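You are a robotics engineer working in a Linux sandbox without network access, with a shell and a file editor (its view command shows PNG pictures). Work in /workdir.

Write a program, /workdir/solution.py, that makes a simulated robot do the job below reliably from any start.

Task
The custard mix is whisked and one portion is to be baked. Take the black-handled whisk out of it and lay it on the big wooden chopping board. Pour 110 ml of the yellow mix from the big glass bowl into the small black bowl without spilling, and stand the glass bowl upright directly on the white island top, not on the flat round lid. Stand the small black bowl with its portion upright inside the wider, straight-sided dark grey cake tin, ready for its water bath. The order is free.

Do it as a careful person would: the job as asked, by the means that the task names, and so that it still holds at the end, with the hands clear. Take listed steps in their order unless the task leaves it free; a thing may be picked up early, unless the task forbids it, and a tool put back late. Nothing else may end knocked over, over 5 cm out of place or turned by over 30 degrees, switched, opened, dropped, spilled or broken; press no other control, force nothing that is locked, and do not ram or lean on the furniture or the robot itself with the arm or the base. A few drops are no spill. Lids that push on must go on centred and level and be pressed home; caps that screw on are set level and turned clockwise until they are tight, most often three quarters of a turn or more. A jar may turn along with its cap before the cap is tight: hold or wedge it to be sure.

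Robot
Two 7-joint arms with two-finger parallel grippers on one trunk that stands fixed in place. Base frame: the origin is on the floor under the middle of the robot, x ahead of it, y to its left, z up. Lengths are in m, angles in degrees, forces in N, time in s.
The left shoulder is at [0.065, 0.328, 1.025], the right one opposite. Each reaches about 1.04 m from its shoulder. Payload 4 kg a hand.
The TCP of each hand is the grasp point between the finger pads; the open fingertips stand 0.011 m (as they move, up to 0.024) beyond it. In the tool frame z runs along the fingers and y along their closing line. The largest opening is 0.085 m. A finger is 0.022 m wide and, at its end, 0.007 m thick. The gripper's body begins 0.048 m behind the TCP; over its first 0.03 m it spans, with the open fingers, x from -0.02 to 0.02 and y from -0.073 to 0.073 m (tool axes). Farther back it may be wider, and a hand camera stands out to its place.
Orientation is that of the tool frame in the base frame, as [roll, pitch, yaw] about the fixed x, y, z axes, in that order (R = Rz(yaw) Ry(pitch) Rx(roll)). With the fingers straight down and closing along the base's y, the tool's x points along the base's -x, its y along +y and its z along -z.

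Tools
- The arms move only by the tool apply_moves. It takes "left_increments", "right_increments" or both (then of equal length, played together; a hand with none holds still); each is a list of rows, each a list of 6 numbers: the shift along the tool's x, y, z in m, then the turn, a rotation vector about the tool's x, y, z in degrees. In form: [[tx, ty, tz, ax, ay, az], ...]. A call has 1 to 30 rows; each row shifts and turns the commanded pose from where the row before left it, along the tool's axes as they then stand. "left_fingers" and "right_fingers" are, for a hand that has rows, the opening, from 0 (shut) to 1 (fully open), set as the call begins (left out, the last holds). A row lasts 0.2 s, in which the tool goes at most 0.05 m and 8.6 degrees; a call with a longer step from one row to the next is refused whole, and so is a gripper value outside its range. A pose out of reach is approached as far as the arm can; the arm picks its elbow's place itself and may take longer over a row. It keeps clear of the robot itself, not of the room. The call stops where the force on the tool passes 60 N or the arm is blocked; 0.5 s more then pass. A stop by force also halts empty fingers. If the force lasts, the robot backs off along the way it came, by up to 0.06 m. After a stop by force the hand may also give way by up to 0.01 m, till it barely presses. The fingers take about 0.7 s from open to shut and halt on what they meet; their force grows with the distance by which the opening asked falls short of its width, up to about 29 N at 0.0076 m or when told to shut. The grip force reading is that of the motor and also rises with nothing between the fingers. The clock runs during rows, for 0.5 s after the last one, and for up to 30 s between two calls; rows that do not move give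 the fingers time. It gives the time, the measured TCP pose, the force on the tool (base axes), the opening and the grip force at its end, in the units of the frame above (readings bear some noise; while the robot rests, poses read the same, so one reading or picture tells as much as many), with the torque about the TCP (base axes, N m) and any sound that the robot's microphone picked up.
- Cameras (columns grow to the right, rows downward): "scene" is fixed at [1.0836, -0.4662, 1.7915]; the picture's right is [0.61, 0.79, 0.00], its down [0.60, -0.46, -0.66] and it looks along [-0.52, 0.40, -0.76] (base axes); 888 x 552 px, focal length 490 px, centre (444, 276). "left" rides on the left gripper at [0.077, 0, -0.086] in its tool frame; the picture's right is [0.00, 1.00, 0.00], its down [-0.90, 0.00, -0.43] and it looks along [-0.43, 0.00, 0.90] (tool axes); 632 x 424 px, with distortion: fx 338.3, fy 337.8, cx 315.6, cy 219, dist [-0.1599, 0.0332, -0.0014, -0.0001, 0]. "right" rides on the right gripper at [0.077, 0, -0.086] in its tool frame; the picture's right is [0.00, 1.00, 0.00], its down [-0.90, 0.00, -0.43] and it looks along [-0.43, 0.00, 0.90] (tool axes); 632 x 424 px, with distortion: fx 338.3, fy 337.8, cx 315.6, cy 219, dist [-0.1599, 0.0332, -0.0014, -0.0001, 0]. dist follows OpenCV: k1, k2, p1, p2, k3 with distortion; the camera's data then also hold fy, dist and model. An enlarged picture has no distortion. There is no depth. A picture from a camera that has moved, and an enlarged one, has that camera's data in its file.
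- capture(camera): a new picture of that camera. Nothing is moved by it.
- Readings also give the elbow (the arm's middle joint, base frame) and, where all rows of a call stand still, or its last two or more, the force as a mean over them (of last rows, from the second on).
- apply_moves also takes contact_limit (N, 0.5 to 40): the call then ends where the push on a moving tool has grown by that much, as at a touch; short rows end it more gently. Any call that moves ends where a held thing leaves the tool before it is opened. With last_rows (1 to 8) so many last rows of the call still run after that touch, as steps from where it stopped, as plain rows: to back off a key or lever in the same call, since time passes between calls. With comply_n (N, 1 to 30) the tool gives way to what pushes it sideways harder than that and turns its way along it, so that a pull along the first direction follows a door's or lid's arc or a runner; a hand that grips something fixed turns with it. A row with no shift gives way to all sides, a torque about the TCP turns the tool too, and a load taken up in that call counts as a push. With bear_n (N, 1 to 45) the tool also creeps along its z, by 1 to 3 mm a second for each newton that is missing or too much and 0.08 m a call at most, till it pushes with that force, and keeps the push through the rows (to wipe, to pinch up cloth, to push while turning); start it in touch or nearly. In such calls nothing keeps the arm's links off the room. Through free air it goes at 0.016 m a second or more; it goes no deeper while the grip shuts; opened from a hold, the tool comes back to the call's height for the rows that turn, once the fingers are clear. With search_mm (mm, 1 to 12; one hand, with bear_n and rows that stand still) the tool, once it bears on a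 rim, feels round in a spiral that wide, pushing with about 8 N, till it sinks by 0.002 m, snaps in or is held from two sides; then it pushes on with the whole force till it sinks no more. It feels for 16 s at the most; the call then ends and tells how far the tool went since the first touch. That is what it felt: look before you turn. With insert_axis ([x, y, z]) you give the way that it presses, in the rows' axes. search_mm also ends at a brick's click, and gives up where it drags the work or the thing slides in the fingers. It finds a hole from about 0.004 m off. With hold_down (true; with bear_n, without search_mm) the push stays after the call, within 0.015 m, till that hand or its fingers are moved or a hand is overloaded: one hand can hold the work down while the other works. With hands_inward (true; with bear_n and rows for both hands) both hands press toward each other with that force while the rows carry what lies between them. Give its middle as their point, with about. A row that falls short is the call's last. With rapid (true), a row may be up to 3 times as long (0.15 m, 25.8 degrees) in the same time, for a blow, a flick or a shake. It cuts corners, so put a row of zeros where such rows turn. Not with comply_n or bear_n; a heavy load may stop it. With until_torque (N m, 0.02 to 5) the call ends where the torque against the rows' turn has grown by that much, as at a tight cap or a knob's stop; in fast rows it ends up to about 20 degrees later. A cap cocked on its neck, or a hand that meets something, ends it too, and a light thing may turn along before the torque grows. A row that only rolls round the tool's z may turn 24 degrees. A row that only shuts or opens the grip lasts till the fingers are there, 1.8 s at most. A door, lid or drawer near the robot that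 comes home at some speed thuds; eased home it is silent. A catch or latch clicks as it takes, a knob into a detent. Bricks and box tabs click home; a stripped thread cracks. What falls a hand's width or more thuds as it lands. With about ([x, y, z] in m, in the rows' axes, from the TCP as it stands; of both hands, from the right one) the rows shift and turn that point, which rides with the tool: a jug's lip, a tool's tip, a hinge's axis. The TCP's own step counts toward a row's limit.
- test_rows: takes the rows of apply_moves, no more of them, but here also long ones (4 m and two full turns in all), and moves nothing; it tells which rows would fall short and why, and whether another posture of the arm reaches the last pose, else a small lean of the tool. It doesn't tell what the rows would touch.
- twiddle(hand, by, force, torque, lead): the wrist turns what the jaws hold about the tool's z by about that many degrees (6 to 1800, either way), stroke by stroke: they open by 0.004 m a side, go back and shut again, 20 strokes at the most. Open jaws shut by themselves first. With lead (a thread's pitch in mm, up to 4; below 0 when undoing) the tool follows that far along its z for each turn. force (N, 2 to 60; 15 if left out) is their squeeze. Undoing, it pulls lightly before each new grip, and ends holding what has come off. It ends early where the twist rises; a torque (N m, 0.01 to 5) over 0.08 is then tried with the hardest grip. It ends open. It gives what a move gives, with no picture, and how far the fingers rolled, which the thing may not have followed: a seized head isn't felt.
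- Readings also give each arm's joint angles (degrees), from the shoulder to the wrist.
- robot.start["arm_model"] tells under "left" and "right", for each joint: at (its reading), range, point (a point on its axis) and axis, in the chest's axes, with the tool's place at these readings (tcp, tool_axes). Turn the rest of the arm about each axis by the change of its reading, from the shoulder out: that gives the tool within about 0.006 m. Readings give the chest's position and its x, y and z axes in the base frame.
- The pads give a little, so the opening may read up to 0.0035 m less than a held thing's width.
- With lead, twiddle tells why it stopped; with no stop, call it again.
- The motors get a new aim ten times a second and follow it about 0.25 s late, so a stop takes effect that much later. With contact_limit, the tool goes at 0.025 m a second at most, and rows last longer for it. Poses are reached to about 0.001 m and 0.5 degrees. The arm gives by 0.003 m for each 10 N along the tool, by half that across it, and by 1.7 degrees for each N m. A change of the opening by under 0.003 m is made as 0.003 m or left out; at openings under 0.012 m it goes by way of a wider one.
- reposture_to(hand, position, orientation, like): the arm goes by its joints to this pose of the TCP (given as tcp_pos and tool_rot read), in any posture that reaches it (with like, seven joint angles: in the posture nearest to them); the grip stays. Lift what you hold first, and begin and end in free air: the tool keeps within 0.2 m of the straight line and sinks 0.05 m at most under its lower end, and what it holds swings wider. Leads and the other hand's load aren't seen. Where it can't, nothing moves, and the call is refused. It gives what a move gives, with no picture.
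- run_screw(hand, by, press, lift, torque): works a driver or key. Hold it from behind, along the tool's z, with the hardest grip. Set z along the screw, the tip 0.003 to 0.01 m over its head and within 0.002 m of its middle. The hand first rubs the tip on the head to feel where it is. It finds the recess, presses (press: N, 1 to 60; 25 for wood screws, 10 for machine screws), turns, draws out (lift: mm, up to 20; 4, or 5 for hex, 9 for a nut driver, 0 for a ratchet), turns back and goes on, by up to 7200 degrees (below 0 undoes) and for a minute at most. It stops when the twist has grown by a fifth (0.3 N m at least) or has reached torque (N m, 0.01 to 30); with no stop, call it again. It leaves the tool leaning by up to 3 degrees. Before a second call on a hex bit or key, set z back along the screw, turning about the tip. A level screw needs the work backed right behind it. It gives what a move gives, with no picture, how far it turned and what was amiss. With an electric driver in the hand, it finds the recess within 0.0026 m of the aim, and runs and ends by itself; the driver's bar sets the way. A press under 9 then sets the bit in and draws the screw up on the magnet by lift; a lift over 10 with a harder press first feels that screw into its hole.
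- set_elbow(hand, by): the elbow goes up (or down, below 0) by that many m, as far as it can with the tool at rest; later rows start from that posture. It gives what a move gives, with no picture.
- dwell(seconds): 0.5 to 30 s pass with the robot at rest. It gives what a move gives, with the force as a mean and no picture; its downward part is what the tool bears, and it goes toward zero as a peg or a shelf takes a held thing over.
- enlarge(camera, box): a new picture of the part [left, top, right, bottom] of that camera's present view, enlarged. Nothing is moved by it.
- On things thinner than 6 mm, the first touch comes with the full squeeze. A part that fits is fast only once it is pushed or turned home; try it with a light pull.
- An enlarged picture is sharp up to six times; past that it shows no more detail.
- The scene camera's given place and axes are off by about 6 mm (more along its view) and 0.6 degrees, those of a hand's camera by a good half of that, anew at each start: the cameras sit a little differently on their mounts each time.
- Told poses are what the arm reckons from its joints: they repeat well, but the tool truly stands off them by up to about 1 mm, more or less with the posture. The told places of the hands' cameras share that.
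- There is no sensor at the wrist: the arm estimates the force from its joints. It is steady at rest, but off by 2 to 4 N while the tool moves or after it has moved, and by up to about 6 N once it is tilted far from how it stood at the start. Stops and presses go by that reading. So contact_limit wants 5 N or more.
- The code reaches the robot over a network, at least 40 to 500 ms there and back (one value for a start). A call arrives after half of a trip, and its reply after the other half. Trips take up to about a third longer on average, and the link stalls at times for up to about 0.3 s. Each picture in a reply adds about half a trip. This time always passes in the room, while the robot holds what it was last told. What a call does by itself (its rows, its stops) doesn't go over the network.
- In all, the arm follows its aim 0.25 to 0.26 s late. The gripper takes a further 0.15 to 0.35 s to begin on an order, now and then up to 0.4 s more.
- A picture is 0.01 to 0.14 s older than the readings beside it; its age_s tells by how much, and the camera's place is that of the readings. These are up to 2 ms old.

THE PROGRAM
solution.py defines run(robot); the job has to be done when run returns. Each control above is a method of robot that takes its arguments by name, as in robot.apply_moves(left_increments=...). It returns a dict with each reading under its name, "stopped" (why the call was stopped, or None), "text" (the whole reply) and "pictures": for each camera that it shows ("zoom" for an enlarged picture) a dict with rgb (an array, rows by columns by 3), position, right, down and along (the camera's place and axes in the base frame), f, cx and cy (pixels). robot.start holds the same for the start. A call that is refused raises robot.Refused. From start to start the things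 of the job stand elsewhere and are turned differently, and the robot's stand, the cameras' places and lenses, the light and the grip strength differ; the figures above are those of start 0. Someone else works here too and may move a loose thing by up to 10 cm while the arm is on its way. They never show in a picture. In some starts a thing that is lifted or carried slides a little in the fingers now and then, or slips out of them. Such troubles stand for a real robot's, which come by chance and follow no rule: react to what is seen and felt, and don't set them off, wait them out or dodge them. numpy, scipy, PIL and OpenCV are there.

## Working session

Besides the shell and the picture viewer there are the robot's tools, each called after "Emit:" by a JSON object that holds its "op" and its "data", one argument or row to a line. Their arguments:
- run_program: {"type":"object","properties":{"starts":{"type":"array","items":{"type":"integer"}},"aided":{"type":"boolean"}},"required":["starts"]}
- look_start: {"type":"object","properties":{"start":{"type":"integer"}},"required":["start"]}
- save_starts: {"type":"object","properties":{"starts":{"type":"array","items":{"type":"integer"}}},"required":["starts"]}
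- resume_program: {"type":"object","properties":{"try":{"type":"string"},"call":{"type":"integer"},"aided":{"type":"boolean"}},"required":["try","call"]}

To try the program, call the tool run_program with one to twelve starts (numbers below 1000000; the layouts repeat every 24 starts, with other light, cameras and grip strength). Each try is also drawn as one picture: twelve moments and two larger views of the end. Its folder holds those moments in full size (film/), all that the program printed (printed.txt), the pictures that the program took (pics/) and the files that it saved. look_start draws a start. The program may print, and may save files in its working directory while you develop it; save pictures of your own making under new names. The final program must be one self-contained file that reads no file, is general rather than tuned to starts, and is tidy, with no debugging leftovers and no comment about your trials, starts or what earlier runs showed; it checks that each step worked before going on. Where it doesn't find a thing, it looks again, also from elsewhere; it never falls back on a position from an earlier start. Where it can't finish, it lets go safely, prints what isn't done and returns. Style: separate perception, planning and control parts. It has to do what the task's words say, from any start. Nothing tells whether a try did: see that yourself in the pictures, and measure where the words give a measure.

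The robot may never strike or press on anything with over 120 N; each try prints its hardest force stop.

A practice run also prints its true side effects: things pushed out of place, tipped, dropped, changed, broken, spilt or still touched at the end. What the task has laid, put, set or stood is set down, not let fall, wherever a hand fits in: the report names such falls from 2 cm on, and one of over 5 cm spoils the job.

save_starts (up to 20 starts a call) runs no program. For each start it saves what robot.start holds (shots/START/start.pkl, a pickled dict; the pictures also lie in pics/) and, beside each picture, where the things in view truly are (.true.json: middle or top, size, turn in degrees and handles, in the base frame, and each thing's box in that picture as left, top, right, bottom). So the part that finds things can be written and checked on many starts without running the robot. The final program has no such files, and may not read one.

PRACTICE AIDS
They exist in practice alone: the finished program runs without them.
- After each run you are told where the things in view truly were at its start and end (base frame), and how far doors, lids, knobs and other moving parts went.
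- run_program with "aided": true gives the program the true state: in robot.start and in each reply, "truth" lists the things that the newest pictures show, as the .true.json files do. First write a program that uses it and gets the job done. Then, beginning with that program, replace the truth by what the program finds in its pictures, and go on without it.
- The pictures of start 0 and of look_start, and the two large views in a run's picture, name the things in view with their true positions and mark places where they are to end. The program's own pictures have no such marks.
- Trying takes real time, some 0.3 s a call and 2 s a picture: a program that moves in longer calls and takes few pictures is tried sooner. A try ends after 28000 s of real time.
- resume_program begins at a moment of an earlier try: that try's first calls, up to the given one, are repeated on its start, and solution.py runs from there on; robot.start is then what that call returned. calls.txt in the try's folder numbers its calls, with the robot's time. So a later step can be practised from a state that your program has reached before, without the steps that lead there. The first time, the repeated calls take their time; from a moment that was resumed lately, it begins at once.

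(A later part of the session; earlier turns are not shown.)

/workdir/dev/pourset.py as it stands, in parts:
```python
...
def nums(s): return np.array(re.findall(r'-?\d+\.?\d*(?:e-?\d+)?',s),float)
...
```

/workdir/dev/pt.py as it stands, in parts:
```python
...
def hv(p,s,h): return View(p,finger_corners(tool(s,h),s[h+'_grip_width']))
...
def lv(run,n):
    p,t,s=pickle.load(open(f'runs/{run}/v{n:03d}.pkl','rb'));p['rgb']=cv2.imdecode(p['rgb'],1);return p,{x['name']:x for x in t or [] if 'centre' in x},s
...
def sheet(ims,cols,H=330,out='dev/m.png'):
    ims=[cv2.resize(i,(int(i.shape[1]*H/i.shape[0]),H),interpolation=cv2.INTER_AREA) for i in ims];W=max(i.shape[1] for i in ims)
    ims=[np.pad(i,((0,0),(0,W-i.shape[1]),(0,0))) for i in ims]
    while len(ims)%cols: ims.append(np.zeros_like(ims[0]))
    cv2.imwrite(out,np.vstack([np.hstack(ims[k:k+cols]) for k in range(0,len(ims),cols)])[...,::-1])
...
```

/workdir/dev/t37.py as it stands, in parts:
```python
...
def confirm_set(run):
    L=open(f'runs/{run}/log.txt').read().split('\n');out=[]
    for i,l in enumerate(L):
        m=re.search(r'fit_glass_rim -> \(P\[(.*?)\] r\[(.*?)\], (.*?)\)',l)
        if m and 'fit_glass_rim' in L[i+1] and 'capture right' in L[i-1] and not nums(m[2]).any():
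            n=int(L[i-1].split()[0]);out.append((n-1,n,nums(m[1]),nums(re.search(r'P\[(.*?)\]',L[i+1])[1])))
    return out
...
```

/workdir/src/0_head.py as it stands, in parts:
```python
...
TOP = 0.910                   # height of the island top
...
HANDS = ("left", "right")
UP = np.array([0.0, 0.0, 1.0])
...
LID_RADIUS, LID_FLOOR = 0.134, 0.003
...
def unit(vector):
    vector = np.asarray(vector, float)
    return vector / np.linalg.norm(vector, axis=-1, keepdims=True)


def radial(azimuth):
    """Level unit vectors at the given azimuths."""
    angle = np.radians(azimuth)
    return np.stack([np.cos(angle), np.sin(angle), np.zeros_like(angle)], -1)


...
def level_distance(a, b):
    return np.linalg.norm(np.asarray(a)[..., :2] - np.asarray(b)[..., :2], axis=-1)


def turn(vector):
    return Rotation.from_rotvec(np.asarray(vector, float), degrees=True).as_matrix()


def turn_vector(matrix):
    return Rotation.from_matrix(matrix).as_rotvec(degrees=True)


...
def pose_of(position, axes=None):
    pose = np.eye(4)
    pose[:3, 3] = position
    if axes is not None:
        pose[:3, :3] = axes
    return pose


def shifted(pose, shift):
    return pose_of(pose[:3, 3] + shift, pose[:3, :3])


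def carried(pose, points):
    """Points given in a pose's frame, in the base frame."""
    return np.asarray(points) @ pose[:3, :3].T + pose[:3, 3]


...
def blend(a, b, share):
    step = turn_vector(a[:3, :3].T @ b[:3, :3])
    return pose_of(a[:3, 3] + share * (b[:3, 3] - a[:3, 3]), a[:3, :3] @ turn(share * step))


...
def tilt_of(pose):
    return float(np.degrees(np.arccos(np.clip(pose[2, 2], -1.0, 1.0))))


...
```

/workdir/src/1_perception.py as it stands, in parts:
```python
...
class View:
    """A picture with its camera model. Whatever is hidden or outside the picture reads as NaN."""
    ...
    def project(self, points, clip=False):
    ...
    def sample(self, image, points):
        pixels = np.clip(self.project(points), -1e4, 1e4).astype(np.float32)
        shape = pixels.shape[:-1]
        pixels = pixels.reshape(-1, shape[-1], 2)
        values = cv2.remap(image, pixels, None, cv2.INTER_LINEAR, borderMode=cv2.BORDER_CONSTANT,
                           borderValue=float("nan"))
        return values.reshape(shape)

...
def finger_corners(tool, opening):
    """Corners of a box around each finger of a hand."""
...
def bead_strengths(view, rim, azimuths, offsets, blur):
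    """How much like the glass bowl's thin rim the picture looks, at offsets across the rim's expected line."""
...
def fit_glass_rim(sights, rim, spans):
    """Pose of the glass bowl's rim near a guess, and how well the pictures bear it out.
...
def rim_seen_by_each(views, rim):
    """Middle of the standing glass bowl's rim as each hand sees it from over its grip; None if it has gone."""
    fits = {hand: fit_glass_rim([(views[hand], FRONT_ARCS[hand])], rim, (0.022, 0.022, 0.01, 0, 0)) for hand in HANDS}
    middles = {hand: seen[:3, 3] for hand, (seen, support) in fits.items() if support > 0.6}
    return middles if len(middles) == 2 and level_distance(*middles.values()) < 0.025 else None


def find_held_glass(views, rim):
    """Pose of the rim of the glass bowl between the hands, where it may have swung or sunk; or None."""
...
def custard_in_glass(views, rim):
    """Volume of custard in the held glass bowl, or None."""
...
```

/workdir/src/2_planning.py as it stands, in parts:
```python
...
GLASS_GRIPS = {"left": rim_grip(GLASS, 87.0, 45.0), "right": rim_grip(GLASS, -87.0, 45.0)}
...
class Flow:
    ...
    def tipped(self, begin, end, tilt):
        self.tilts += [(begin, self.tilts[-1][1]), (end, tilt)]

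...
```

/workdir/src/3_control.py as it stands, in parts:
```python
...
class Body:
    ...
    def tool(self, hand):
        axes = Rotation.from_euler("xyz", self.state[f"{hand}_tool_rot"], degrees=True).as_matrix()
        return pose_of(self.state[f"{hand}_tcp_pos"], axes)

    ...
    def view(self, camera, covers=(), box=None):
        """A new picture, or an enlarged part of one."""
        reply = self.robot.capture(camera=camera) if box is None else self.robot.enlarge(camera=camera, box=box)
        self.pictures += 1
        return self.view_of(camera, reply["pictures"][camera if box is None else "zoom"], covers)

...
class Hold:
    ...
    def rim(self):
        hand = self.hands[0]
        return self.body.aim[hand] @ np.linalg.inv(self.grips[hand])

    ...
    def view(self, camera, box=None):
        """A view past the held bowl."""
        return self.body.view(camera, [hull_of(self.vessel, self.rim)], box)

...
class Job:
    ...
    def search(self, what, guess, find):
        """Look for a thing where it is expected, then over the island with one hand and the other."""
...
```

View /workdir/dev/m.png

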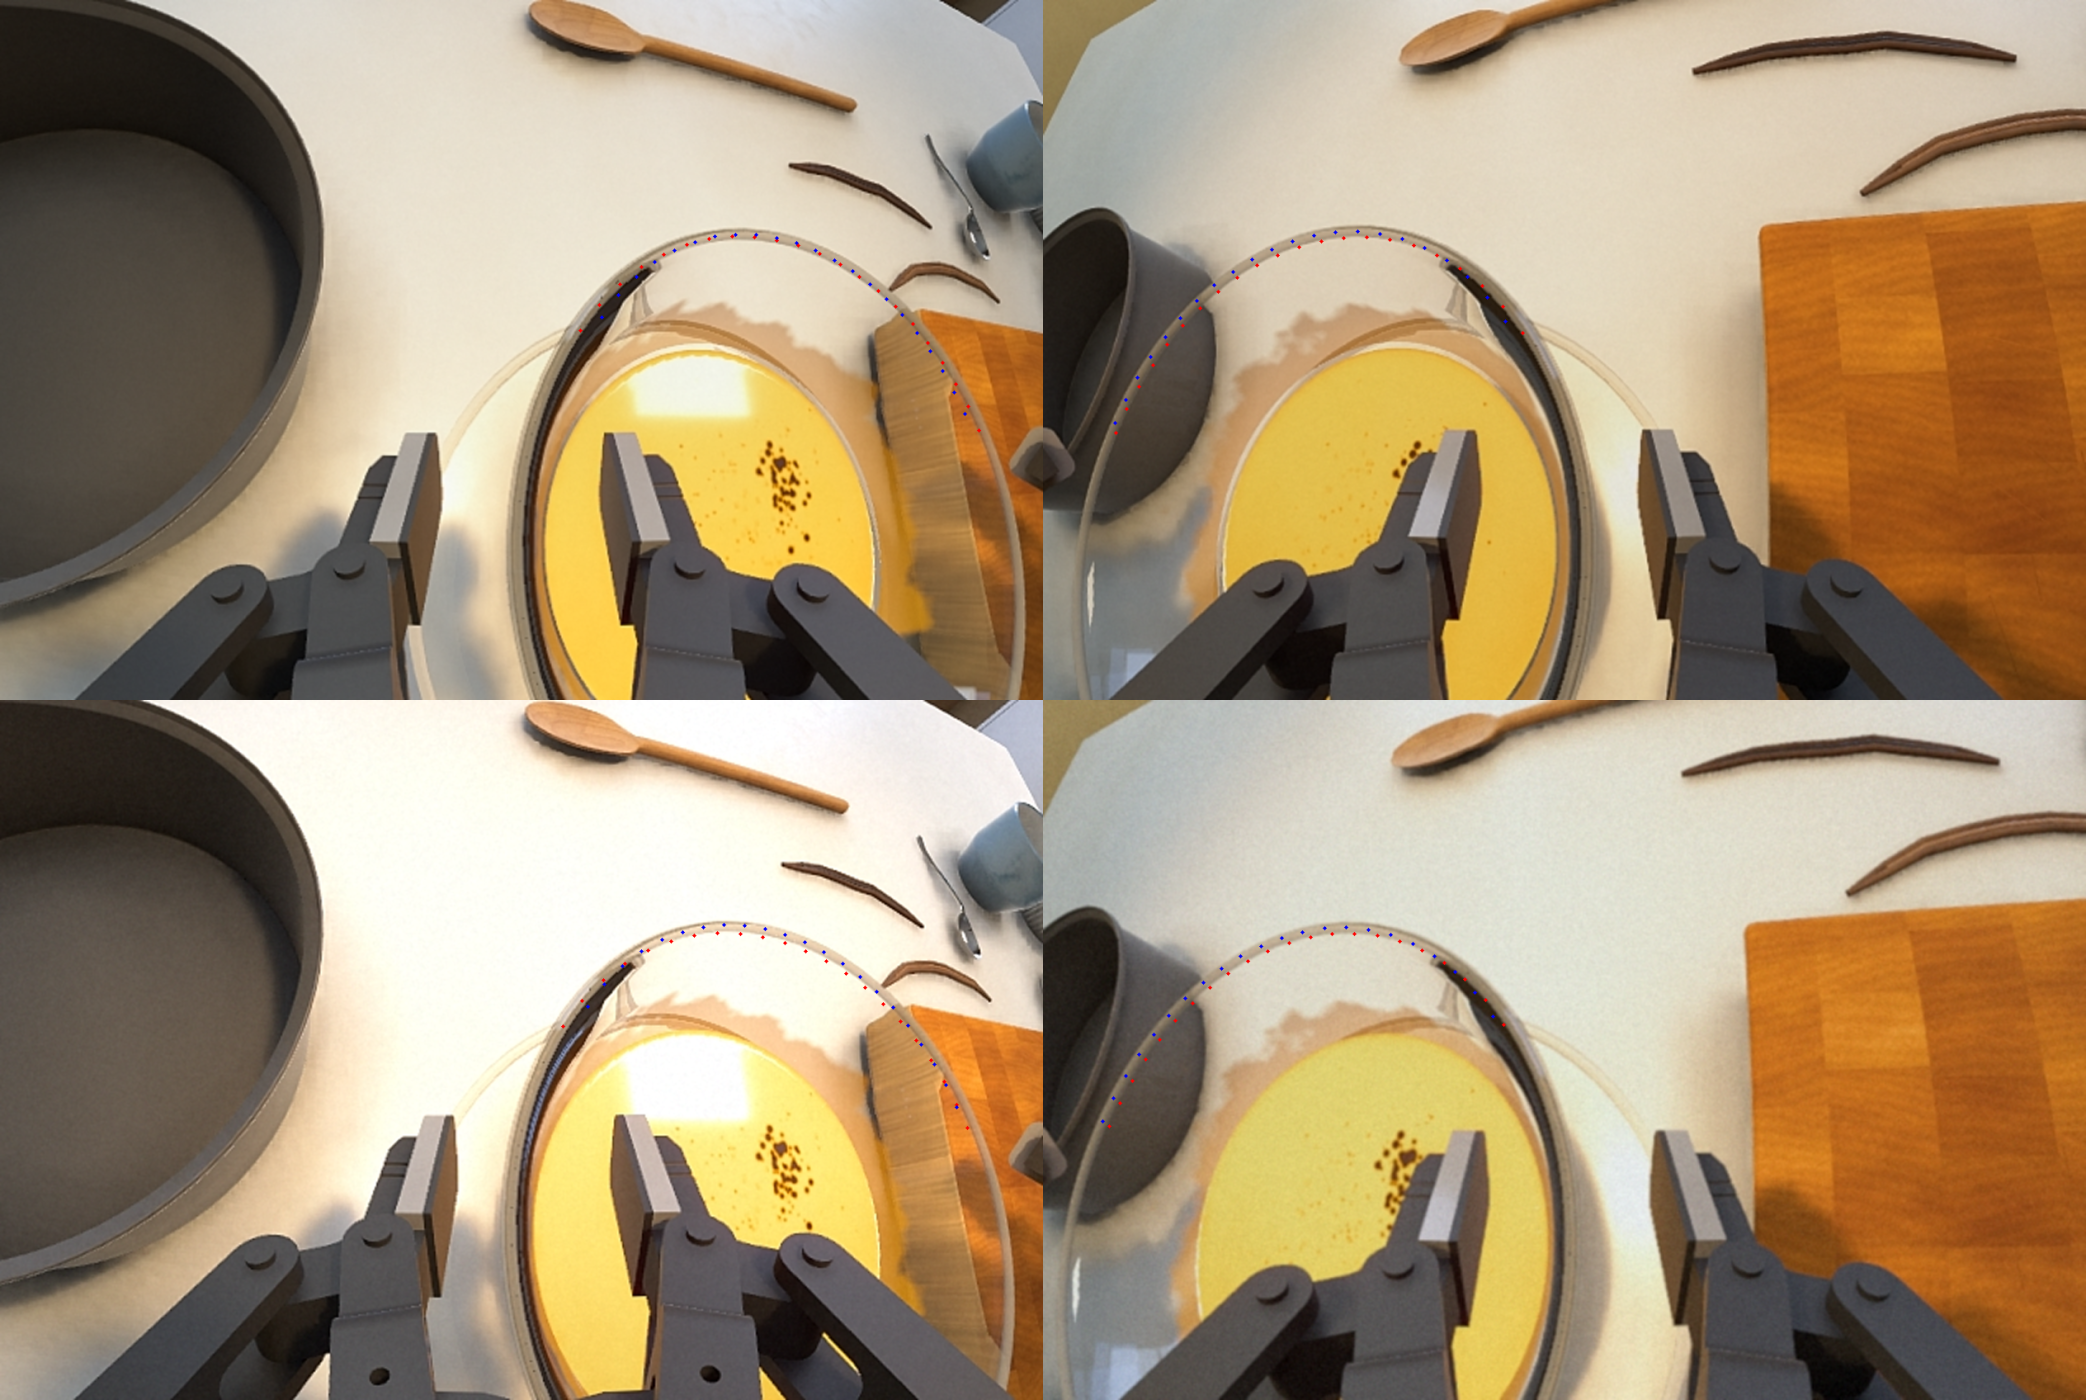

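```bash
cd /workdir; cat > dev/t38.py <<'EOF'
__name__='x';exec(open('dev/t37.py').read())
S=[]
for run in [f'015_start{k}' for k in range(12)]:
    for a,b,pl,pr in confirm_set(run)[:1]:
        for n,h in ((a,'left'),(b,'right')):
            p,t,s=lv(run,n);c=np.array(t['glass mixing bowl']['centre']);true=np.array([c[0],c[1],TOP+LID_FLOOR+.091])
            S.append((h,hv(p,s,h),true))
off=np.arange(-.012,.012,.0004)
for h,sg in (('left',1),('right',-1)):
    az=np.arange(-120,60,10.)*sg
    M=np.array([bead_strengths(v,pose_of(true),az,np.arange(-0.045, 0.045, 0.0004),.0008)[0] for hh,v,true in S if hh==h])
    o=np.arange(-0.045, 0.045, 0.0004);sel=abs(o)<.01
    pk=o[sel][M[:,:,sel].argmax(2)]*1e3
    print(h,az*sg);print(' median',np.median(pk,0));print(' mad',np.median(abs(pk-np.median(pk,0)),0));print(' str',M[:,:,sel].max(2).mean(0))
for bead,dz in ((.1125,0),(.114,0),(.1125,.002),(.114,.002)):
  BEAD=bead
  for lo,hi in ((-72,55),(-72,25),(-90,25),(-110,25),(-110,15),(-90,35)):
    for zs in (.01,.005):
        E={'left':[],'right':[]};sup=[]
        for h,v,true in S:
            az=np.arange(lo,hi+1,3.)*(1 if h=='left' else -1)
            r,s_=fit_glass_rim([(v,az)],pose_of(true+[.006,-.004,dz]),(.022,.022,zs,0,0));E[h].append((r[:3,3]-true-dz*UP)*1e3);sup.append(s_)
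        l,r=np.array(E['left']),np.array(E['right'])
        print(bead,dz,lo,hi,zs,'L',l.mean(0),l.std(0),'R',r.mean(0),r.std(0),'maxgap',round(level_distance(l,r).max(),1),'minsup',round(min(sup),2))
EOF
python3 dev/t38.py
```

```text
left [-120. -110. -100.  -90.  -80.  -70.  -60.  -50.  -40.  -30.  -20.  -10.    0.   10.   20.   30.   40.   50.]
 median [-9.8 -9.8 -4.2 -0.4 -1.8 -2.4  2.4 -3.  -1.  -2.6 -2.2 -2.8 -2.8 -3.2 -3.  -2.8  0.8  2.6]
 mad [0.  0.  4.  1.8 4.  1.8 2.2 1.6 1.6 2.6 1.4 2.  1.6 1.6 1.4 1.6 1.  1.6]
 str [0.  0.  0.8 1.2 1.2 1.  1.  0.7 0.4 1.  1.3 1.3 1.3 1.3 1.3 1.3 1.6 1.6]
right [-120. -110. -100.  -90.  -80.  -70.  -60.  -50.  -40.  -30.  -20.  -10.    0.   10.   20.   30.   40.   50.]
 median [-9.8 -9.8 -1.8 -2.  -6.4 -3.  -3.2 -3.6 -3.8 -8.8 -3.  -3.  -3.  -3.  -3.  -2.4  0.8  2.2]
 mad [0.  0.  3.6 3.  2.6 2.2 2.  2.2 2.  1.  1.8 1.6 1.2 1.2 1.  0.6 1.  1. ]
 str [0.  0.  0.5 1.4 1.4 1.4 1.4 1.3 1.3 1.  1.3 1.3 1.3 1.3 1.3 1.3 1.6 1.6]
0.1125 0 -72 55 0.01 L [  9.7 -10.4  -7.7] [3.8 4.5 4. ] R [4.5 5.3 0.5] [2.3 2.6 3.9] maxgap 23.1 minsup 1.03
0.1125 0 -72 55 0.005 L [ 5.4 -5.8 -2.1] [3.6 2.8 1.5] R [4.8 5.7 0.2] [2.7 2.6 2.9] maxgap 18.5 minsup 1.0
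0.1125 0 -72 25 0.01 L [ 3.2 -0.2  0.4] [5.4 5.8 4.2] R [ 0.2 -2.3  5.5] [2.8 2.6 3.5] maxgap 13.5 minsup 0.95
0.1125 0 -72 25 0.005 L [2.4 0.7 1.4] [4.1 3.4 1.7] R [2.7 2.1 2.6] [3.7 4.1 1.2] maxgap 14.1 minsup 0.93
0.1125 0 -90 25 0.01 L [1.1 1.4 2.7] [3.  2.9 2.9] R [ 0.8 -1.1  4.8] [2.5 2.7 2.9] maxgap 10.1 minsup 0.94
0.1125 0 -90 25 0.005 L [1.8 0.5 2.1] [2.9 2.2 2. ] R [2.7 2.4 2.5] [3.3 3.8 1.7] maxgap 10.1 minsup 0.94
0.1125 0 -110 25 0.01 L [1.8 0.8 2.1] [3.2 2.4 2.7] R [ 1.1 -1.2  4.7] [2.7 3.1 2.9] maxgap 8.9 minsup 0.87
0.1125 0 -110 25 0.005 L [ 2.2 -0.2  1.6] [3.  2.7 2. ] R [2.9 2.6 2.4] [3.3 3.8 1.8] maxgap 13.5 minsup 0.88
0.1125 0 -110 15 0.01 L [ 1.9 -0.4  1.6] [3.1 2.2 3.1] R [2.  1.9 3. ] [2.4 3.3 2.6] maxgap 10.3 minsup 0.83
0.1125 0 -110 15 0.005 L [ 2.4 -1.9  0.7] [2.8 2.3 1.9] R [2.8 4.  1.8] [3.2 4.5 1.5] maxgap 13.9 minsup 0.83
0.1125 0 -90 35 0.01 L [1.3 1.  2.4] [2.8 2.3 3.3] R [ 0.7 -1.8  5. ] [2.1 2.4 3.7] maxgap 7.8 minsup 0.97
0.1125 0 -90 35 0.005 L [1.9 0.1 1.9] [2.7 2.  2.7] R [2.3 1.  3.2] [3.3 3.8 1.8] maxgap 9.1 minsup 0.96
0.114 0 -72 55 0.01 L [  8.2 -10.9  -7.7] [3.5 3.6 4.2] R [ 4.3  7.2 -1.2] [2.1 2.6 4. ] maxgap 24.3 minsup 1.03
0.114 0 -72 55 0.005 L [ 4.5 -7.1 -3.1] [3.4 2.3 1.1] R [ 3.9  6.9 -0.8] [2.8 2.3 2.9] maxgap 19.7 minsup 1.0
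0.114 0 -72 25 0.01 L [0.4 0.8 1.8] [3.8 2.8 2.2] R [-0.7 -1.8  4.8] [2.8 2.9 2.9] maxgap 13.2 minsup 0.93
0.114 0 -72 25 0.005 L [ 1.6 -0.4  0.5] [3.6 3.  0.9] R [1.1 1.6 2.5] [3.4 3.9 1.5] maxgap 10.7 minsup 0.92
0.114 0 -90 25 0.01 L [0.7 0.1 1.4] [2.8 1.8 2.9] R [ 0.2 -0.4  3.7] [2.4 2.6 3.1] maxgap 7.0 minsup 0.95
0.114 0 -90 25 0.005 L [ 1.3 -0.7  0.8] [2.7 2.5 1.7] R [1.6 2.1 2.1] [3.  3.5 2. ] maxgap 11.0 minsup 0.95
0.114 0 -110 25 0.01 L [ 1.3 -0.2  0.8] [3.  2.2 3.2] R [0.8 0.4 3.1] [2.4 2.6 3. ] maxgap 7.1 minsup 0.87
0.114 0 -110 25 0.005 L [ 1.2 -0.5  0.7] [2.9 2.1 1.8] R [1.8 2.5 1.9] [2.8 3.7 1.9] maxgap 11.6 minsup 0.85
0.114 0 -110 15 0.01 L [ 1.9 -2.8 -0.4] [2.9 2.9 2.2] R [1.9 4.1 1.2] [2.8 4.5 2.9] maxgap 15.7 minsup 0.81
0.114 0 -110 15 0.005 L [ 1.2 -1.2  0.5] [3.  3.2 1.4] R [2.1 4.6 0.8] [2.8 4.1 2. ] maxgap 16.0 minsup 0.81
0.114 0 -90 35 0.01 L [ 0.9 -0.3  1.2] [2.7 2.7 3.6] R [ 0.2 -0.7  3.9] [2.1 2.5 3.6] maxgap 8.0 minsup 0.98
0.114 0 -90 35 0.005 L [ 1.6 -1.5  0.3] [2.5 1.7 2.8] R [1.5 1.8 2.2] [2.6 2.9 2.7] maxgap 9.0 minsup 0.98
0.1125 0.002 -72 55 0.01 L [ 8.5 -9.1 -8.3] [3.3 3.7 3.7] R [ 4.4  5.2 -1.3] [2.5 2.9 4. ] maxgap 20.1 minsup 1.04
0.1125 0.002 -72 55 0.005 L [ 4.1 -4.4 -2.8] [3.3 2.5 1.5] R [ 3.8  4.6 -0.8] [2.7 2.3 3. ] maxgap 14.9 minsup 1.0
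0.1125 0.002 -72 25 0.01 L [0.9 2.8 1.2] [4.  3.9 3.1] R [-0.  -2.9  4. ] [2.4 1.9 3.4] maxgap 13.2 minsup 0.92
0.1125 0.002 -72 25 0.005 L [1.4 1.9 0.7] [3.4 2.3 1.3] R [1.5 0.1 2. ] [3.2 4.1 1.5] maxgap 9.2 minsup 0.93
0.1125 0.002 -90 25 0.01 L [1.1 1.4 0.8] [2.7 2.2 2.8] R [ 0.4 -2.7  3.6] [2.2 2.7 3.3] maxgap 8.8 minsup 0.95
0.1125 0.002 -90 25 0.005 L [1.4 1.4 0.6] [2.7 2.4 1.6] R [1.6 0.3 1.9] [3.  3.8 1.7] maxgap 8.1 minsup 0.94
0.1125 0.002 -110 25 0.01 L [1.4 1.4 0.4] [3.  2.6 2.5] R [ 0.6 -1.8  3.1] [2.1 2.7 3.3] maxgap 10.7 minsup 0.86
0.1125 0.002 -110 25 0.005 L [1.5 1.5 0.5] [2.9 2.7 1.7] R [1.9 0.7 1.5] [2.9 3.9 1.9] maxgap 8.0 minsup 0.86
0.1125 0.002 -110 15 0.01 L [ 2.1 -1.5 -0.9] [3.  2.5 2.5] R [1.9 1.6 1.2] [2.4 4.1 3.1] maxgap 11.1 minsup 0.83
0.1125 0.002 -110 15 0.005 L [1.3 0.8 0.3] [2.8 2.6 1.6] R [2.2 2.7 0.6] [2.8 4.1 1.9] maxgap 11.8 minsup 0.82
0.1125 0.002 -90 35 0.01 L [1.1 1.8 0.9] [2.6 2.6 3.4] R [ 0.2 -2.7  3.6] [2.4 2.5 3.6] maxgap 9.5 minsup 0.97
0.1125 0.002 -90 35 0.005 L [1.6 0.8 0.3] [2.6 1.9 2.7] R [ 1.6 -0.1  2. ] [2.8 3.  2.4] maxgap 7.0 minsup 0.97
0.114 0.002 -72 55 0.01 L [ 5.1 -7.7 -6.1] [3.9 3.1 2.8] R [ 3.7  6.5 -2.6] [2.2 2.5 4.1] maxgap 20.9 minsup 1.0
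0.114 0.002 -72 55 0.005 L [ 3.2 -5.6 -3.6] [3.2 2.1 1.4] R [ 3.2  5.9 -2. ] [2.4 2.4 3.1] maxgap 17.0 minsup 1.0
0.114 0.002 -72 25 0.01 L [-0.2  1.9  0.6] [3.6 4.  3.3] R [-1.  -2.2  3.1] [2.6 2.8 3.1] maxgap 11.5 minsup 0.95
0.114 0.002 -72 25 0.005 L [-0.1  2.1  0.4] [3.4 3.2 1.5] R [0.3 0.  1.5] [3.2 3.6 1.7] maxgap 9.5 minsup 0.92
0.114 0.002 -90 25 0.01 L [ 0.3  1.2 -0.1] [2.4 3.3 2.9] R [-0.1 -1.2  2.2] [2.4 2.9 3.3] maxgap 8.7 minsup 0.96
0.114 0.002 -90 25 0.005 L [0.1 1.7 0.3] [2.5 2.1 2. ] R [0.5 0.4 1.2] [3.  3.4 2. ] maxgap 7.1 minsup 0.95
0.114 0.002 -110 25 0.01 L [ 1.1  0.2 -1. ] [3.1 2.5 2.7] R [0.8 0.1 1.2] [2.4 3.1 3.3] maxgap 10.0 minsup 0.85
0.114 0.002 -110 25 0.005 L [ 0.7  0.7 -0.6] [2.9 2.2 2. ] R [0.8 0.7 1. ] [2.8 3.1 2.4] maxgap 7.0 minsup 0.85
0.114 0.002 -110 15 0.01 L [ 1.5 -2.1 -2. ] [2.9 2.1 2.4] R [ 1.4  2.7 -0.1] [2.3 2.6 2.8] maxgap 9.4 minsup 0.83
0.114 0.002 -110 15 0.005 L [ 0.9 -0.3 -1.1] [3.1 3.4 1.4] R [ 1.4  2.6 -0.1] [3.  4.3 1.7] maxgap 15.2 minsup 0.82
0.114 0.002 -90 35 0.01 L [ 0.9 -0.3 -0.8] [2.7 2.9 3.9] R [-0.  -0.7  2. ] [2.3 3.  3.6] maxgap 9.9 minsup 0.98
0.114 0.002 -90 35 0.005 L [ 0.6  0.2 -0.5] [2.3 2.3 2.8] R [0.6 0.4 1.2] [2.6 2.9 2.7] maxgap 6.7 minsup 0.97
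```

```bash
cd /workdir; cat dev/t30.py; cat > dev/t39.py <<'EOF'
__name__='x';exec(open('dev/t37.py').read());exec(open('src/2_planning.py').read())
def held_set(run):
    L=open(f'runs/{run}/log.txt').read().split('\n');out=[]
    for i,l in enumerate(L):
        if 'custard_in_glass' in l:
            j=i
            while 'capture right' not in L[j]: j-=1
            k=j-1
            while 'capture left' not in L[k]: k-=1
            m=re.search(r'P\[(.*?)\] r\[(.*?)\]',L[i-1])
            out.append((int(L[k].split()[0]),int(L[j].split()[0]),pose_of(nums(m[1]),turn(nums(m[2])))))
    return out
def evaluate(bead,lo,hi,calib,hl=None,hh=None,verbose=False):
    global BEAD,FRONT_ARCS
    BEAD=bead;E=[];F=[]
    for k in range(12):
        run=f'015_start{k}';a,b,pl,pr=confirm_set(run)[0]
        FRONT_ARCS={'left':np.arange(lo,hi+1,3.),'right':-np.arange(lo,hi+1,3.)}
        D={h:lv(run,n) for h,n in (('left',a),('right',b))}
        guess=(pl+pr)/2;guess[2]=TOP+LID_FLOOR+.091
        mids=rim_seen_by_each({h:hv(d[0],d[2],h) for h,d in D.items()},pose_of(guess))
        mid=np.mean(list(mids.values()),0);mid[2]=guess[2]
        errs={h:tool(D[h][2],h)[:3,:3].T@(mid-mids[h])*calib for h in HANDS}
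        if hl is not None: FRONT_ARCS={'left':np.arange(hl,hh+1,3.),'right':-np.arange(hl,hh+1,3.)}
        fills=[]
        for a,b,P in held_set(run)[:3]:
            V={}
            for h,n in (('left',a),('right',b)):
                p,t,s=lv(run,n);T=tool(s,h);V[h]=View(p,finger_corners(T,s[h+'_grip_width']),T[:3,:3]@errs[h])
            g=t['glass mixing bowl'];r=find_held_glass(V,shifted(P,[-.005,0,0]))
            true=np.array(g['centre'])+r[:3,2]*.044
            E.append([*((r[:3,3]-true)*1e3),tilt_of(r)-g['tilt']]);fills.append(custard_in_glass(V,r) or np.nan)
            if verbose: print(k,np.array(E[-1]),g['tilt'],fills[-1])
        F.append(fills)
    E=np.array(E).reshape(12,3,4);F=np.array(F)
    print(bead,lo,hi,calib,hl,hh,'level',E[:,0].mean(0),E[:,0].std(0),'tilted',E[:,1:].mean((0,1)),E[:,1:].std((0,1)),'fill',np.nanmean(F,0),np.nanstd(F-np.nanmean(F,1,keepdims=True),0))
    return F
if len(sys.argv)<2:
    evaluate(.1125,-72,55,1)
    evaluate(.1145,-90,32,1)
    evaluate(.1145,-90,32,0)
    evaluate(.1145,-90,32,1,-72,32)
    evaluate(.1145,-90,32,1,-90,45)
EOF
python3 dev/t39.py
```

```text
exec(open('dev/pt.py').read())
import os,re
np.set_printoptions(precision=2)
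for run in sys.argv[1:]:
    print(run); last=None
    for f in sorted(glob.glob(f'runs/{run}/v*.pkl')):
        p,t,s=pickle.load(open(f,'rb'))
        t={x['name']:x for x in t or [] if 'centre' in x}
        if 'glass mixing bowl' not in t or s['time_s']==last: continue
        if not(0.003<s['left_grip_width']<0.012 and 0.003<s['right_grip_width']<0.012): continue
        last=s['time_s']; g=t['glass mixing bowl']
        if g['centre'][2]<0.98: continue
        F=np.array(s['left_contact_force'])+s['right_contact_force']; M=np.array(s['left_moment'])+s['right_moment']
        print(' ',f[-7:-4],'tilt',g['tilt'],'F',F,'M',M,'Ml',s['left_moment'],'Mr',s['right_moment'],'w',s['left_grip_width'],s['right_grip_width'],'gf',s['left_grip_force'],s['right_grip_force'])
0.1125 -72 55 1 None None level [ 5.7 -3.8  4.8  3.4] [4.1 2.8 7.2 1.9] tilted [ 7.3 -4.2 -1.8  0.5] [2.3 4.  2.  1.1] fill [459.  506.9 526.8] [49.8 33.4 33.1]
0.1145 -90 32 1 None None level [ 1.3 -1.7 -5.7  5.9] [3.3 5.8 5.1 3.3] tilted [ 0.3 -0.6 -0.9  0.3] [2.2 2.2 2.4 1.3] fill [729.1 564.1 579.1] [111.7  63.5  56.4]
0.1145 -90 32 0 None None level [ 5.2  0.1 -6.   6.4] [4.6 6.1 8.  3.6] tilted [ 1.9 -1.5  0.   0.3] [3.  4.9 3.8 2.5] fill [708.5 534.5 587.7] [123.2  75.9  62.9]
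0.1145 -90 32 1 -72 32 level [-1.6 -1.1  2.   4.7] [5.3 4.7 8.2 2.6] tilted [ 0.2 -0.5 -1.   0.2] [2.2 2.3 2.5 1.3] fill [592.7 569.8 578.6] [94.6 55.1 58.1]
0.1145 -90 32 1 -90 45 level [-1.8 -2.2  0.6  4.8] [4.5 3.5 9.  2.5] tilted [-1.  -1.8 -2.1 -1.2] [2.4 2.9 2.  1.6] fill [640.9 606.3 649.6] [98.7 58.7 52.3]
```

```bash
cd /workdir; cat > dev/t40.py <<'EOF'
import sys;sys.argv.append('x');exec(open('dev/t39.py').read())
BEAD=.1145;FRONT_ARCS={'left':np.arange(-90,33,3.),'right':-np.arange(-90,33,3.)}
ims=[]
for k,j in ((0,0),(4,0),(4,2)):
    run=f'015_start{k}';a,b,P=held_set(run)[j];V={};R={}
    for h,n in (('left',a),('right',b)):
        p,t,s=lv(run,n);V[h]=hv(p,s,h);R[h]=p['rgb']
    g=t['glass mixing bowl'];r=find_held_glass(V,shifted(P,[-.005,0,0]));ax=tipped(0,g['tilt']);true=pose_of(np.array(g['centre'])+ax[:,2]*.044,ax)
    print(g,tilt_of(r),turn_vector(r[:3,:3]),(r[:3,3]-true[:3,3])*1e3)
    for h in HANDS:
        im=cv2.resize(R[h],None,fx=2,fy=2,interpolation=cv2.INTER_CUBIC)
        for Q,col in ((true,(255,0,0)),(r,(0,0,255))):
            for u in V[h].project(carried(Q,BEAD*radial(FRONT_ARCS[h][::2]))): cv2.circle(im,(int(u[0]*2+.5),int(u[1]*2+.5)),3,col,-1)
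        ims.append(im)
sheet(ims,2,600)
EOF
python3 dev/t40.py
```

```text
{'name': 'glass mixing bowl', 'centre': [0.647, 0.034, 1.057], 'size': [0.233, 0.233, 0.093], 'yaw': 90.0, 'tilt': 1, 'foot_top_z': [1.007, 1.107]} 10.87180376635561 [10.7  1.8 -0.1] [10.5 -0.5 -8. ]
{'name': 'glass mixing bowl', 'centre': [0.647, 0.039, 1.056], 'size': [0.233, 0.233, 0.093], 'yaw': 90.0, 'tilt': 1, 'foot_top_z': [1.007, 1.105]} 12.726634119235111 [ -6.7 -10.8   0.1] [ -5.3   4.1 -17.6]
{'name': 'glass mixing bowl', 'centre': [0.319, 0.25, 1.051], 'size': [0.233, 0.233, 0.093], 'yaw': 90.0, 'tilt': 23, 'foot_top_z': [0.962, 1.14]} 19.382786742818574 [-0.6 19.4  0.1] [-5.6  1.5 -2.3]
```

View /workdir/dev/m.png

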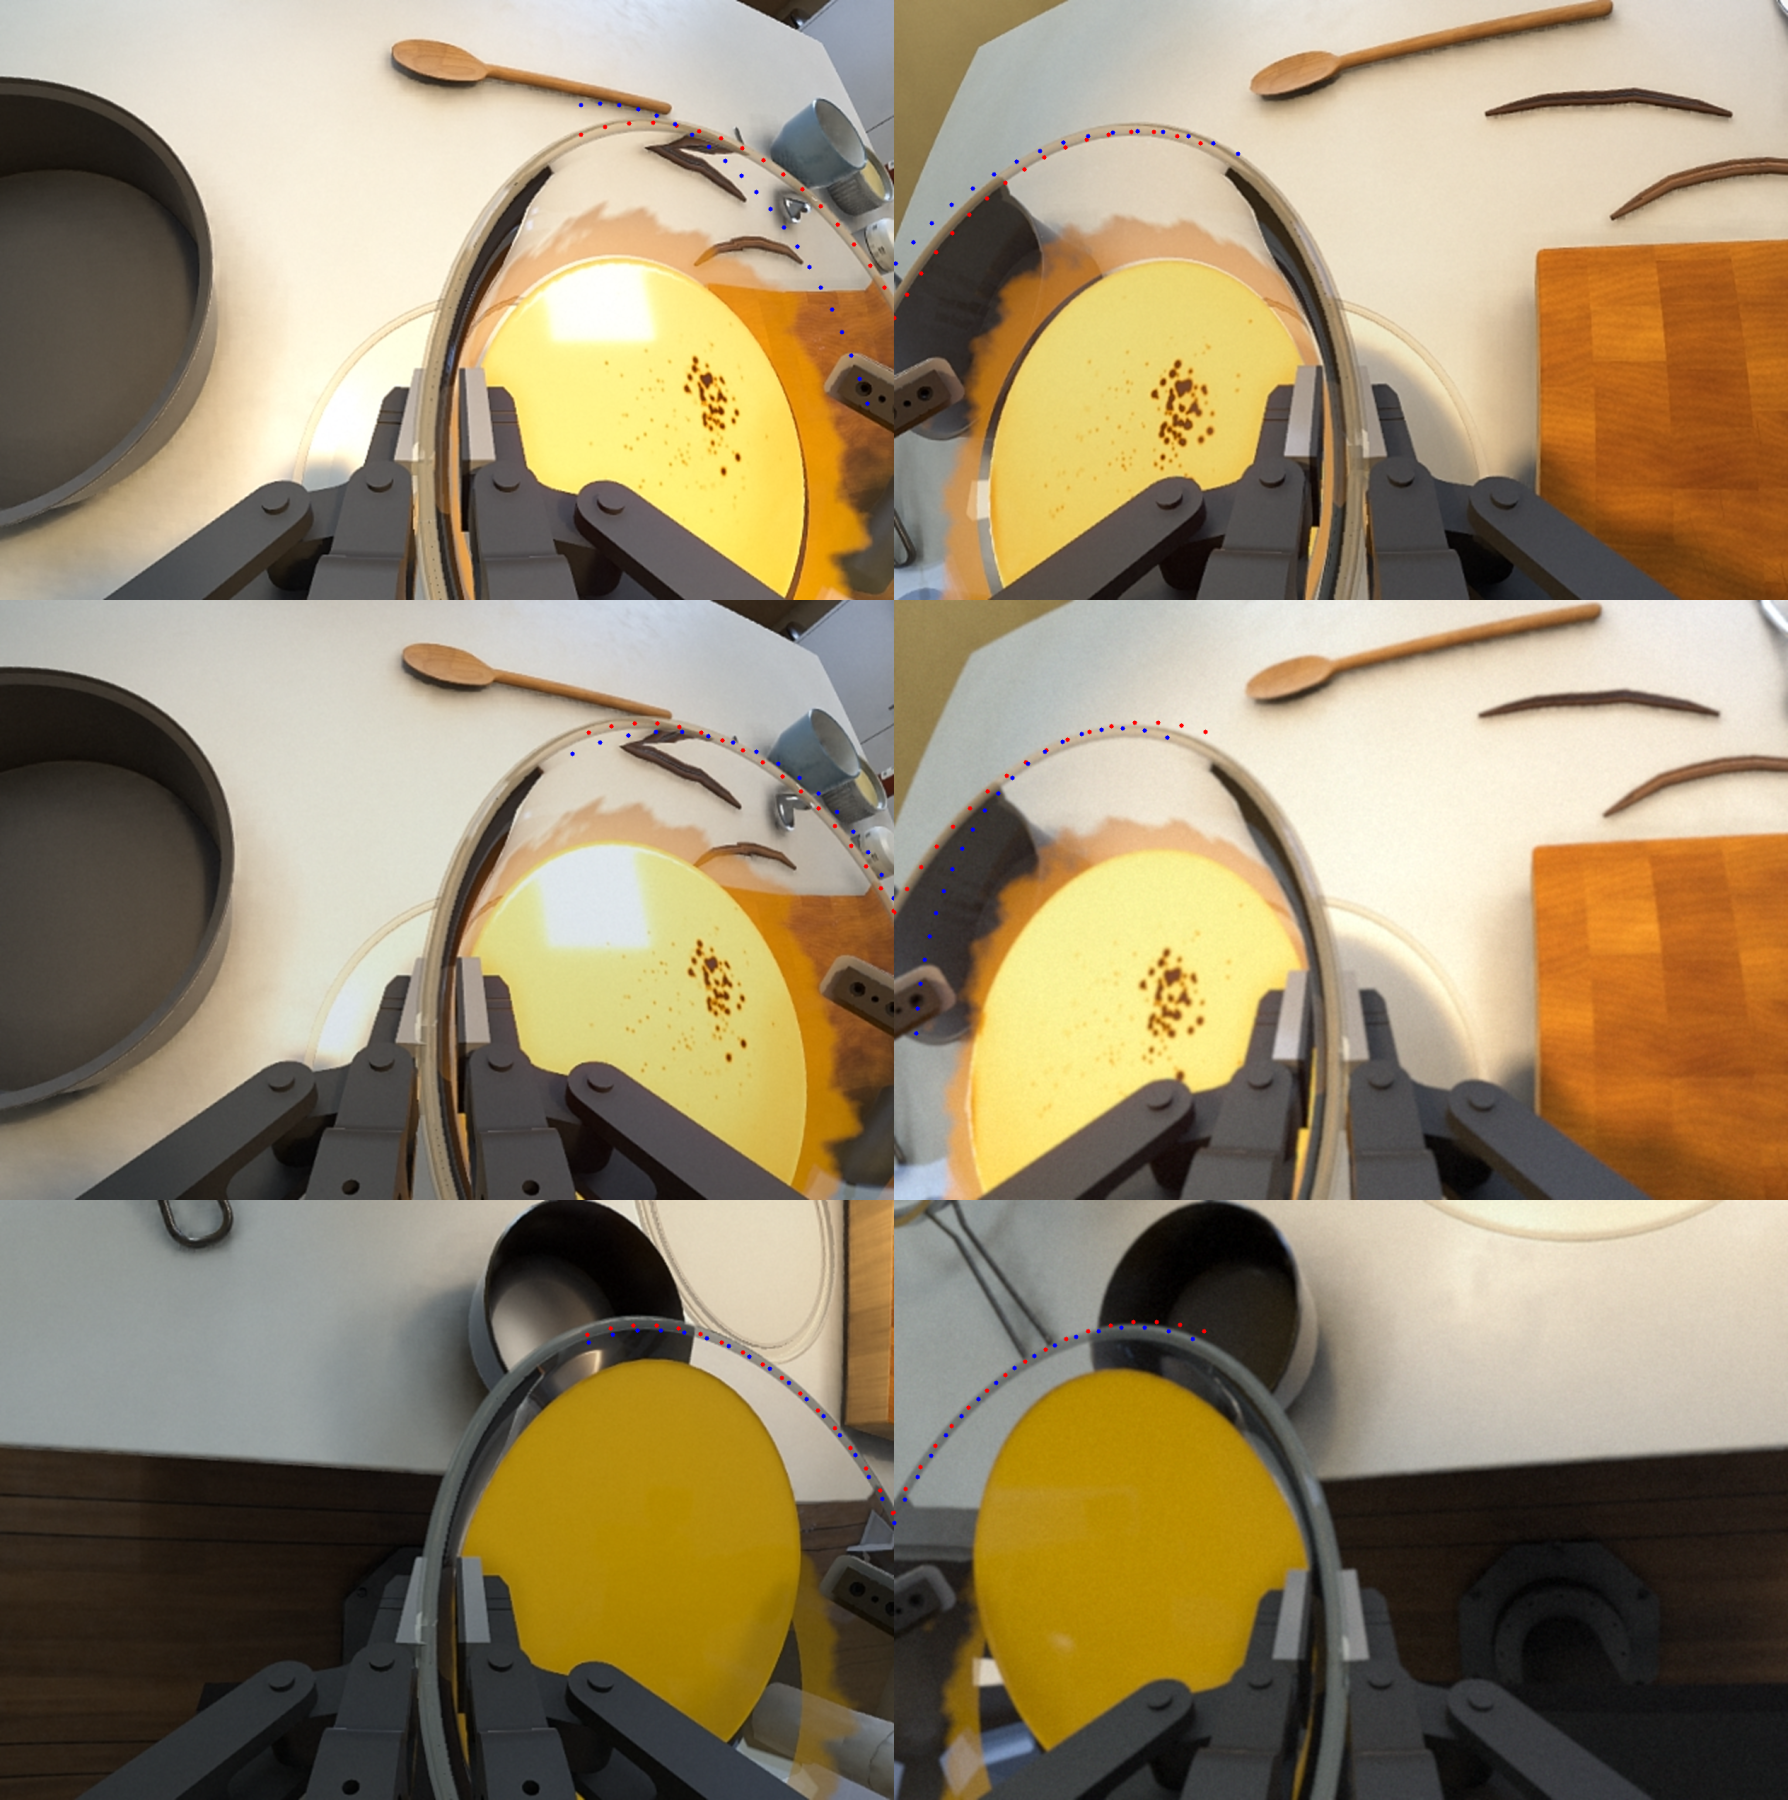

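```bash
cd /workdir; cat > dev/t41.py <<'EOF'
import sys;sys.argv.append('x');exec(open('dev/t39.py').read())
ridge_strengths=bead_strengths
def make_pair(w,mode):
    def f(view, rim, azimuths, offsets, blur):
        points = carried(rim, BEAD * radial(azimuths))
        normals = unit(np.cross(radial(azimuths + 90.0) @ rim[:3, :3].T, points - view.origin))
        step = offsets[1] - offsets[0]
        profile = view.sample(view.shade, points[:, None] + offsets[:, None] * normals[:, None])
        edge = np.nan_to_num(np.abs(gaussian_filter1d(profile, 0.0005 / step, axis=1, order=1)))*0.001/step
        edge /= gaussian_filter1d(edge, 0.002 / step, axis=1) + 0.015
        a,b=(np.roll(edge, side * round(w / step), axis=1) for side in (1,-1))
        s={'sum':(a+b)/2,'geo':np.sqrt(a*b),'min':np.minimum(a,b)}[mode]
        return gaussian_filter1d(s, blur / step, axis=1), points, normals
    return f
C=[];H=[]
for k in range(12):
    run=f'015_start{k}';a,b,pl,pr=confirm_set(run)[0]
    D={h:lv(run,n) for h,n in (('left',a),('right',b))}
    guess=(pl+pr)/2;guess[2]=TOP+LID_FLOOR+.091
    c=np.array(D['right'][1]['glass mixing bowl']['centre']);true=np.array([c[0],c[1],guess[2]])
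    C.append(({h:hv(d[0],d[2],h) for h,d in D.items()},{h:tool(d[2],h)[:3,:3] for h,d in D.items()},guess,true))
    hs=[]
    for a,b,P in held_set(run)[:5]:
        V={};T={}
        for h,n in (('left',a),('right',b)):
            p,t,s=lv(run,n);T[h]=tool(s,h);V[h]=View(p,finger_corners(T[h],s[h+'_grip_width']));V[h].o0=V[h].origin.copy()
        nominal=blend(*(T[h]@np.linalg.inv(GLASS_GRIPS[h]) for h in HANDS),.5)
        hs.append((V,T,nominal,t['glass mixing bowl']))
    H.append(hs)
def arcs(lo,hi): return {'left':np.arange(lo,hi+1,3.),'right':-np.arange(lo,hi+1,3.)}
def ev(label,carc,harc,spans=(0.009, 0.004, 0.009, 5.0, 7.0),calib=1,zs=.008,verbose=False):
    E=[];F=[];CE=[];S=[]
    for (V,R,guess,true),hs in zip(C,H):
        mids={h:fit_glass_rim([(V[h],arcs(*carc)[h])],pose_of(guess),(.022,.022,zs,0,0))[0][:3,3] for h in HANDS}
        CE.append([*(mids['left']-true),*(mids['right']-true)])
        mid=np.mean(list(mids.values()),0);mid[2]=guess[2]
        errs={h:R[h].T@(mid-mids[h])*calib for h in HANDS};fills=[]
        for V,T,nominal,g in hs:
            for h in HANDS: V[h].origin=V[h].o0+T[h][:3,:3]@errs[h]
            r,s=fit_glass_rim([(V[h],arcs(*harc)[h]) for h in HANDS],nominal@pose_of([-.005,0,0]),spans)
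            true=np.array(g['centre'])+r[:3,2]*.044
            E.append([*((r[:3,3]-true)*1e3),tilt_of(r)-g['tilt']]);fills.append(custard_in_glass(V,r) or np.nan);S.append(s)
        F.append(fills)
    E=np.array(E).reshape(12,5,4);F=np.array(F);CE=np.array(CE)*1e3;S=np.array(S).reshape(12,5)
    print(label,carc,harc,'conf',CE.mean(0),CE.std(0).max().round(1))
    for nm,j in (('lift',[0]),('tilt',[1,2]),('back',[3,4])): print('     ',nm,E[:,j].mean((0,1)),E[:,j].std((0,1)),'max',abs(E[:,j]).max((0,1)),'sup',S[:,j].min().round(2),S[:,j].mean().round(2))
    print('      fill',np.nanmean(F,0),np.nanstd(F-np.nanmean(F,1,keepdims=True),0),flush=True)
    if verbose: print(F)
if len(sys.argv)<3:
    BEAD=.1125;ev('old',(-72,55),(-72,55),zs=.01)
    BEAD=.1145
    ev('ridge',(-90,32),(-54,32))
    for w in (.002,.0025):
        for mode in ('sum','geo'):
            bead_strengths=make_pair(w,mode);ev(f'pair {w} {mode}',(-90,72),(-54,72))
EOF
python3 dev/t41.py
```

```text
old (-72, 55) (-72, 55) conf [ 9.  -9.5 -6.7  4.2  5.   0.8] 4.7
      lift [ 5.4 -4.8  3.5  2.6] [3.9 2.8 3.7 2.1] max [11.   9.  12.1  4.4] sup 0.56 0.72
      tilt [ 6.8 -3.5 -1.2  0.2] [2.3 2.4 4.  1.8] max [10.2  8.  14.1  5. ] sup 0.71 0.96
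      back [ 5.2 -2.9  2.2  1.2] [3.5 2.9 4.4 1.8] max [ 9.8  8.9 13.9  4.4] sup 0.57 0.84
      fill [ 487.7  511.4  548.8 1078.1  391. ] [ 97.9  98.5  84.3 365.5 109. ]
ridge (-90, 32) (-54, 32) conf [0.1 0.6 1.5 0.7 1.1 2.5] 3.4
      lift [-2.7 -3.5  0.5  2.7] [3.  2.7 5.8 2.3] max [ 9.1  8.6 18.4  6.2] sup 0.56 0.75
      tilt [1.2 0.8 0.2 1. ] [2.3 1.9 3.5 1.8] max [ 5.7  4.  13.8  7.6] sup 0.95 1.15
      back [-2.5 -2.3  2.3  1.6] [3.9 2.6 5.6 2.3] max [10.8  7.2 20.5  5.7] sup 0.64 0.97
      fill [ 670.1  548.   539.2 1147.8  447.8] [ 56.   86.2  89.3 277.7  95.2]
pair 0.002 sum (-90, 72) (-54, 72) conf [0.3 0.6 1.2 0.5 0.4 2.8] 3.5
      lift [-0.4 -0.7  0.6 -0.2] [2.8 2.  4.5 0.9] max [ 6.   4.4 15.5  2.7] sup 0.9 1.33
      tilt [ 0.1 -0.4  1.7  0.7] [2.2 1.6 5.  1.9] max [ 4.1  3.1 18.7  7. ] sup 1.04 1.47
      back [-0.4 -0.6  1.2  0.2] [2.9 1.7 4.6 1.1] max [ 7.   3.4 17.4  3.9] sup 0.92 1.37
      fill [ 594.6  547.2  554.  1132.1  460.2] [ 70.7  70.6  73.2 298.1  89.3]
pair 0.002 geo (-90, 72) (-54, 72) conf [ 0.2  0.8  1.3  0.1 -0.4  3.2] 3.4
      lift [-0.7 -0.6  0.7 -0.3] [2.7 1.8 4.6 0.7] max [ 6.4  3.3 15.6  2.3] sup 0.88 1.26
      tilt [-0.2 -0.2  1.3  0.4] [2.  1.7 4.5 1.8] max [ 4.1  3.4 17.4  6.3] sup 0.93 1.4
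      back [-0.9 -0.7  1.2  0.1] [3.2 1.8 4.9 0.9] max [ 9.2  4.5 17.6  3.7] sup 0.83 1.32
      fill [ 593.4  557.5  560.2 1136.9  468.2] [ 70.   70.5  69.9 297.6  90.9]
pair 0.0025 sum (-90, 72) (-54, 72) conf [ 1.8 -0.9 -0.4  0.8  0.7  2.4] 3.9
      lift [ 0.3 -0.8  1.6 -0.1] [2.9 2.6 5.  0.9] max [ 5.8  5.6 17.5  2. ] sup 0.89 1.28
      tilt [ 1.  -0.4  1.5  0.6] [2.4 2.2 3.7 1.4] max [ 5.   5.5 15.3  5.1] sup 1.08 1.44
      back [ 0.1 -1.2  2.   0.3] [3.3 2.4 5.3 1.2] max [ 9.6  6.9 20.1  3.9] sup 0.86 1.32
      fill [ 577.7  541.7  554.9 1144.7  454.1] [ 65.2  78.8  80.2 305.6  87.2]
pair 0.0025 geo (-90, 72) (-54, 72) conf [ 0.8  0.2  0.6  0.2 -0.5  3.1] 3.7
      lift [-0.5 -0.8  1.3 -0.2] [2.9 2.1 4.8 0.8] max [ 7.9  4.4 17.   2.4] sup 0.8 1.22
      tilt [ 0.3 -0.3  1.6  0.7] [1.9 1.7 4.1 1.9] max [ 4.2  3.9 13.4  6. ] sup 1.14 1.39
      back [-0.3 -0.9  1.2  0.2] [2.8 2.2 4.  0.9] max [ 7.1  7.3 15.1  2.1] sup 0.86 1.26
      fill [ 584.2  553.4  546.  1148.1  466. ] [ 70.2  74.7  75.1 303.   95. ]
```

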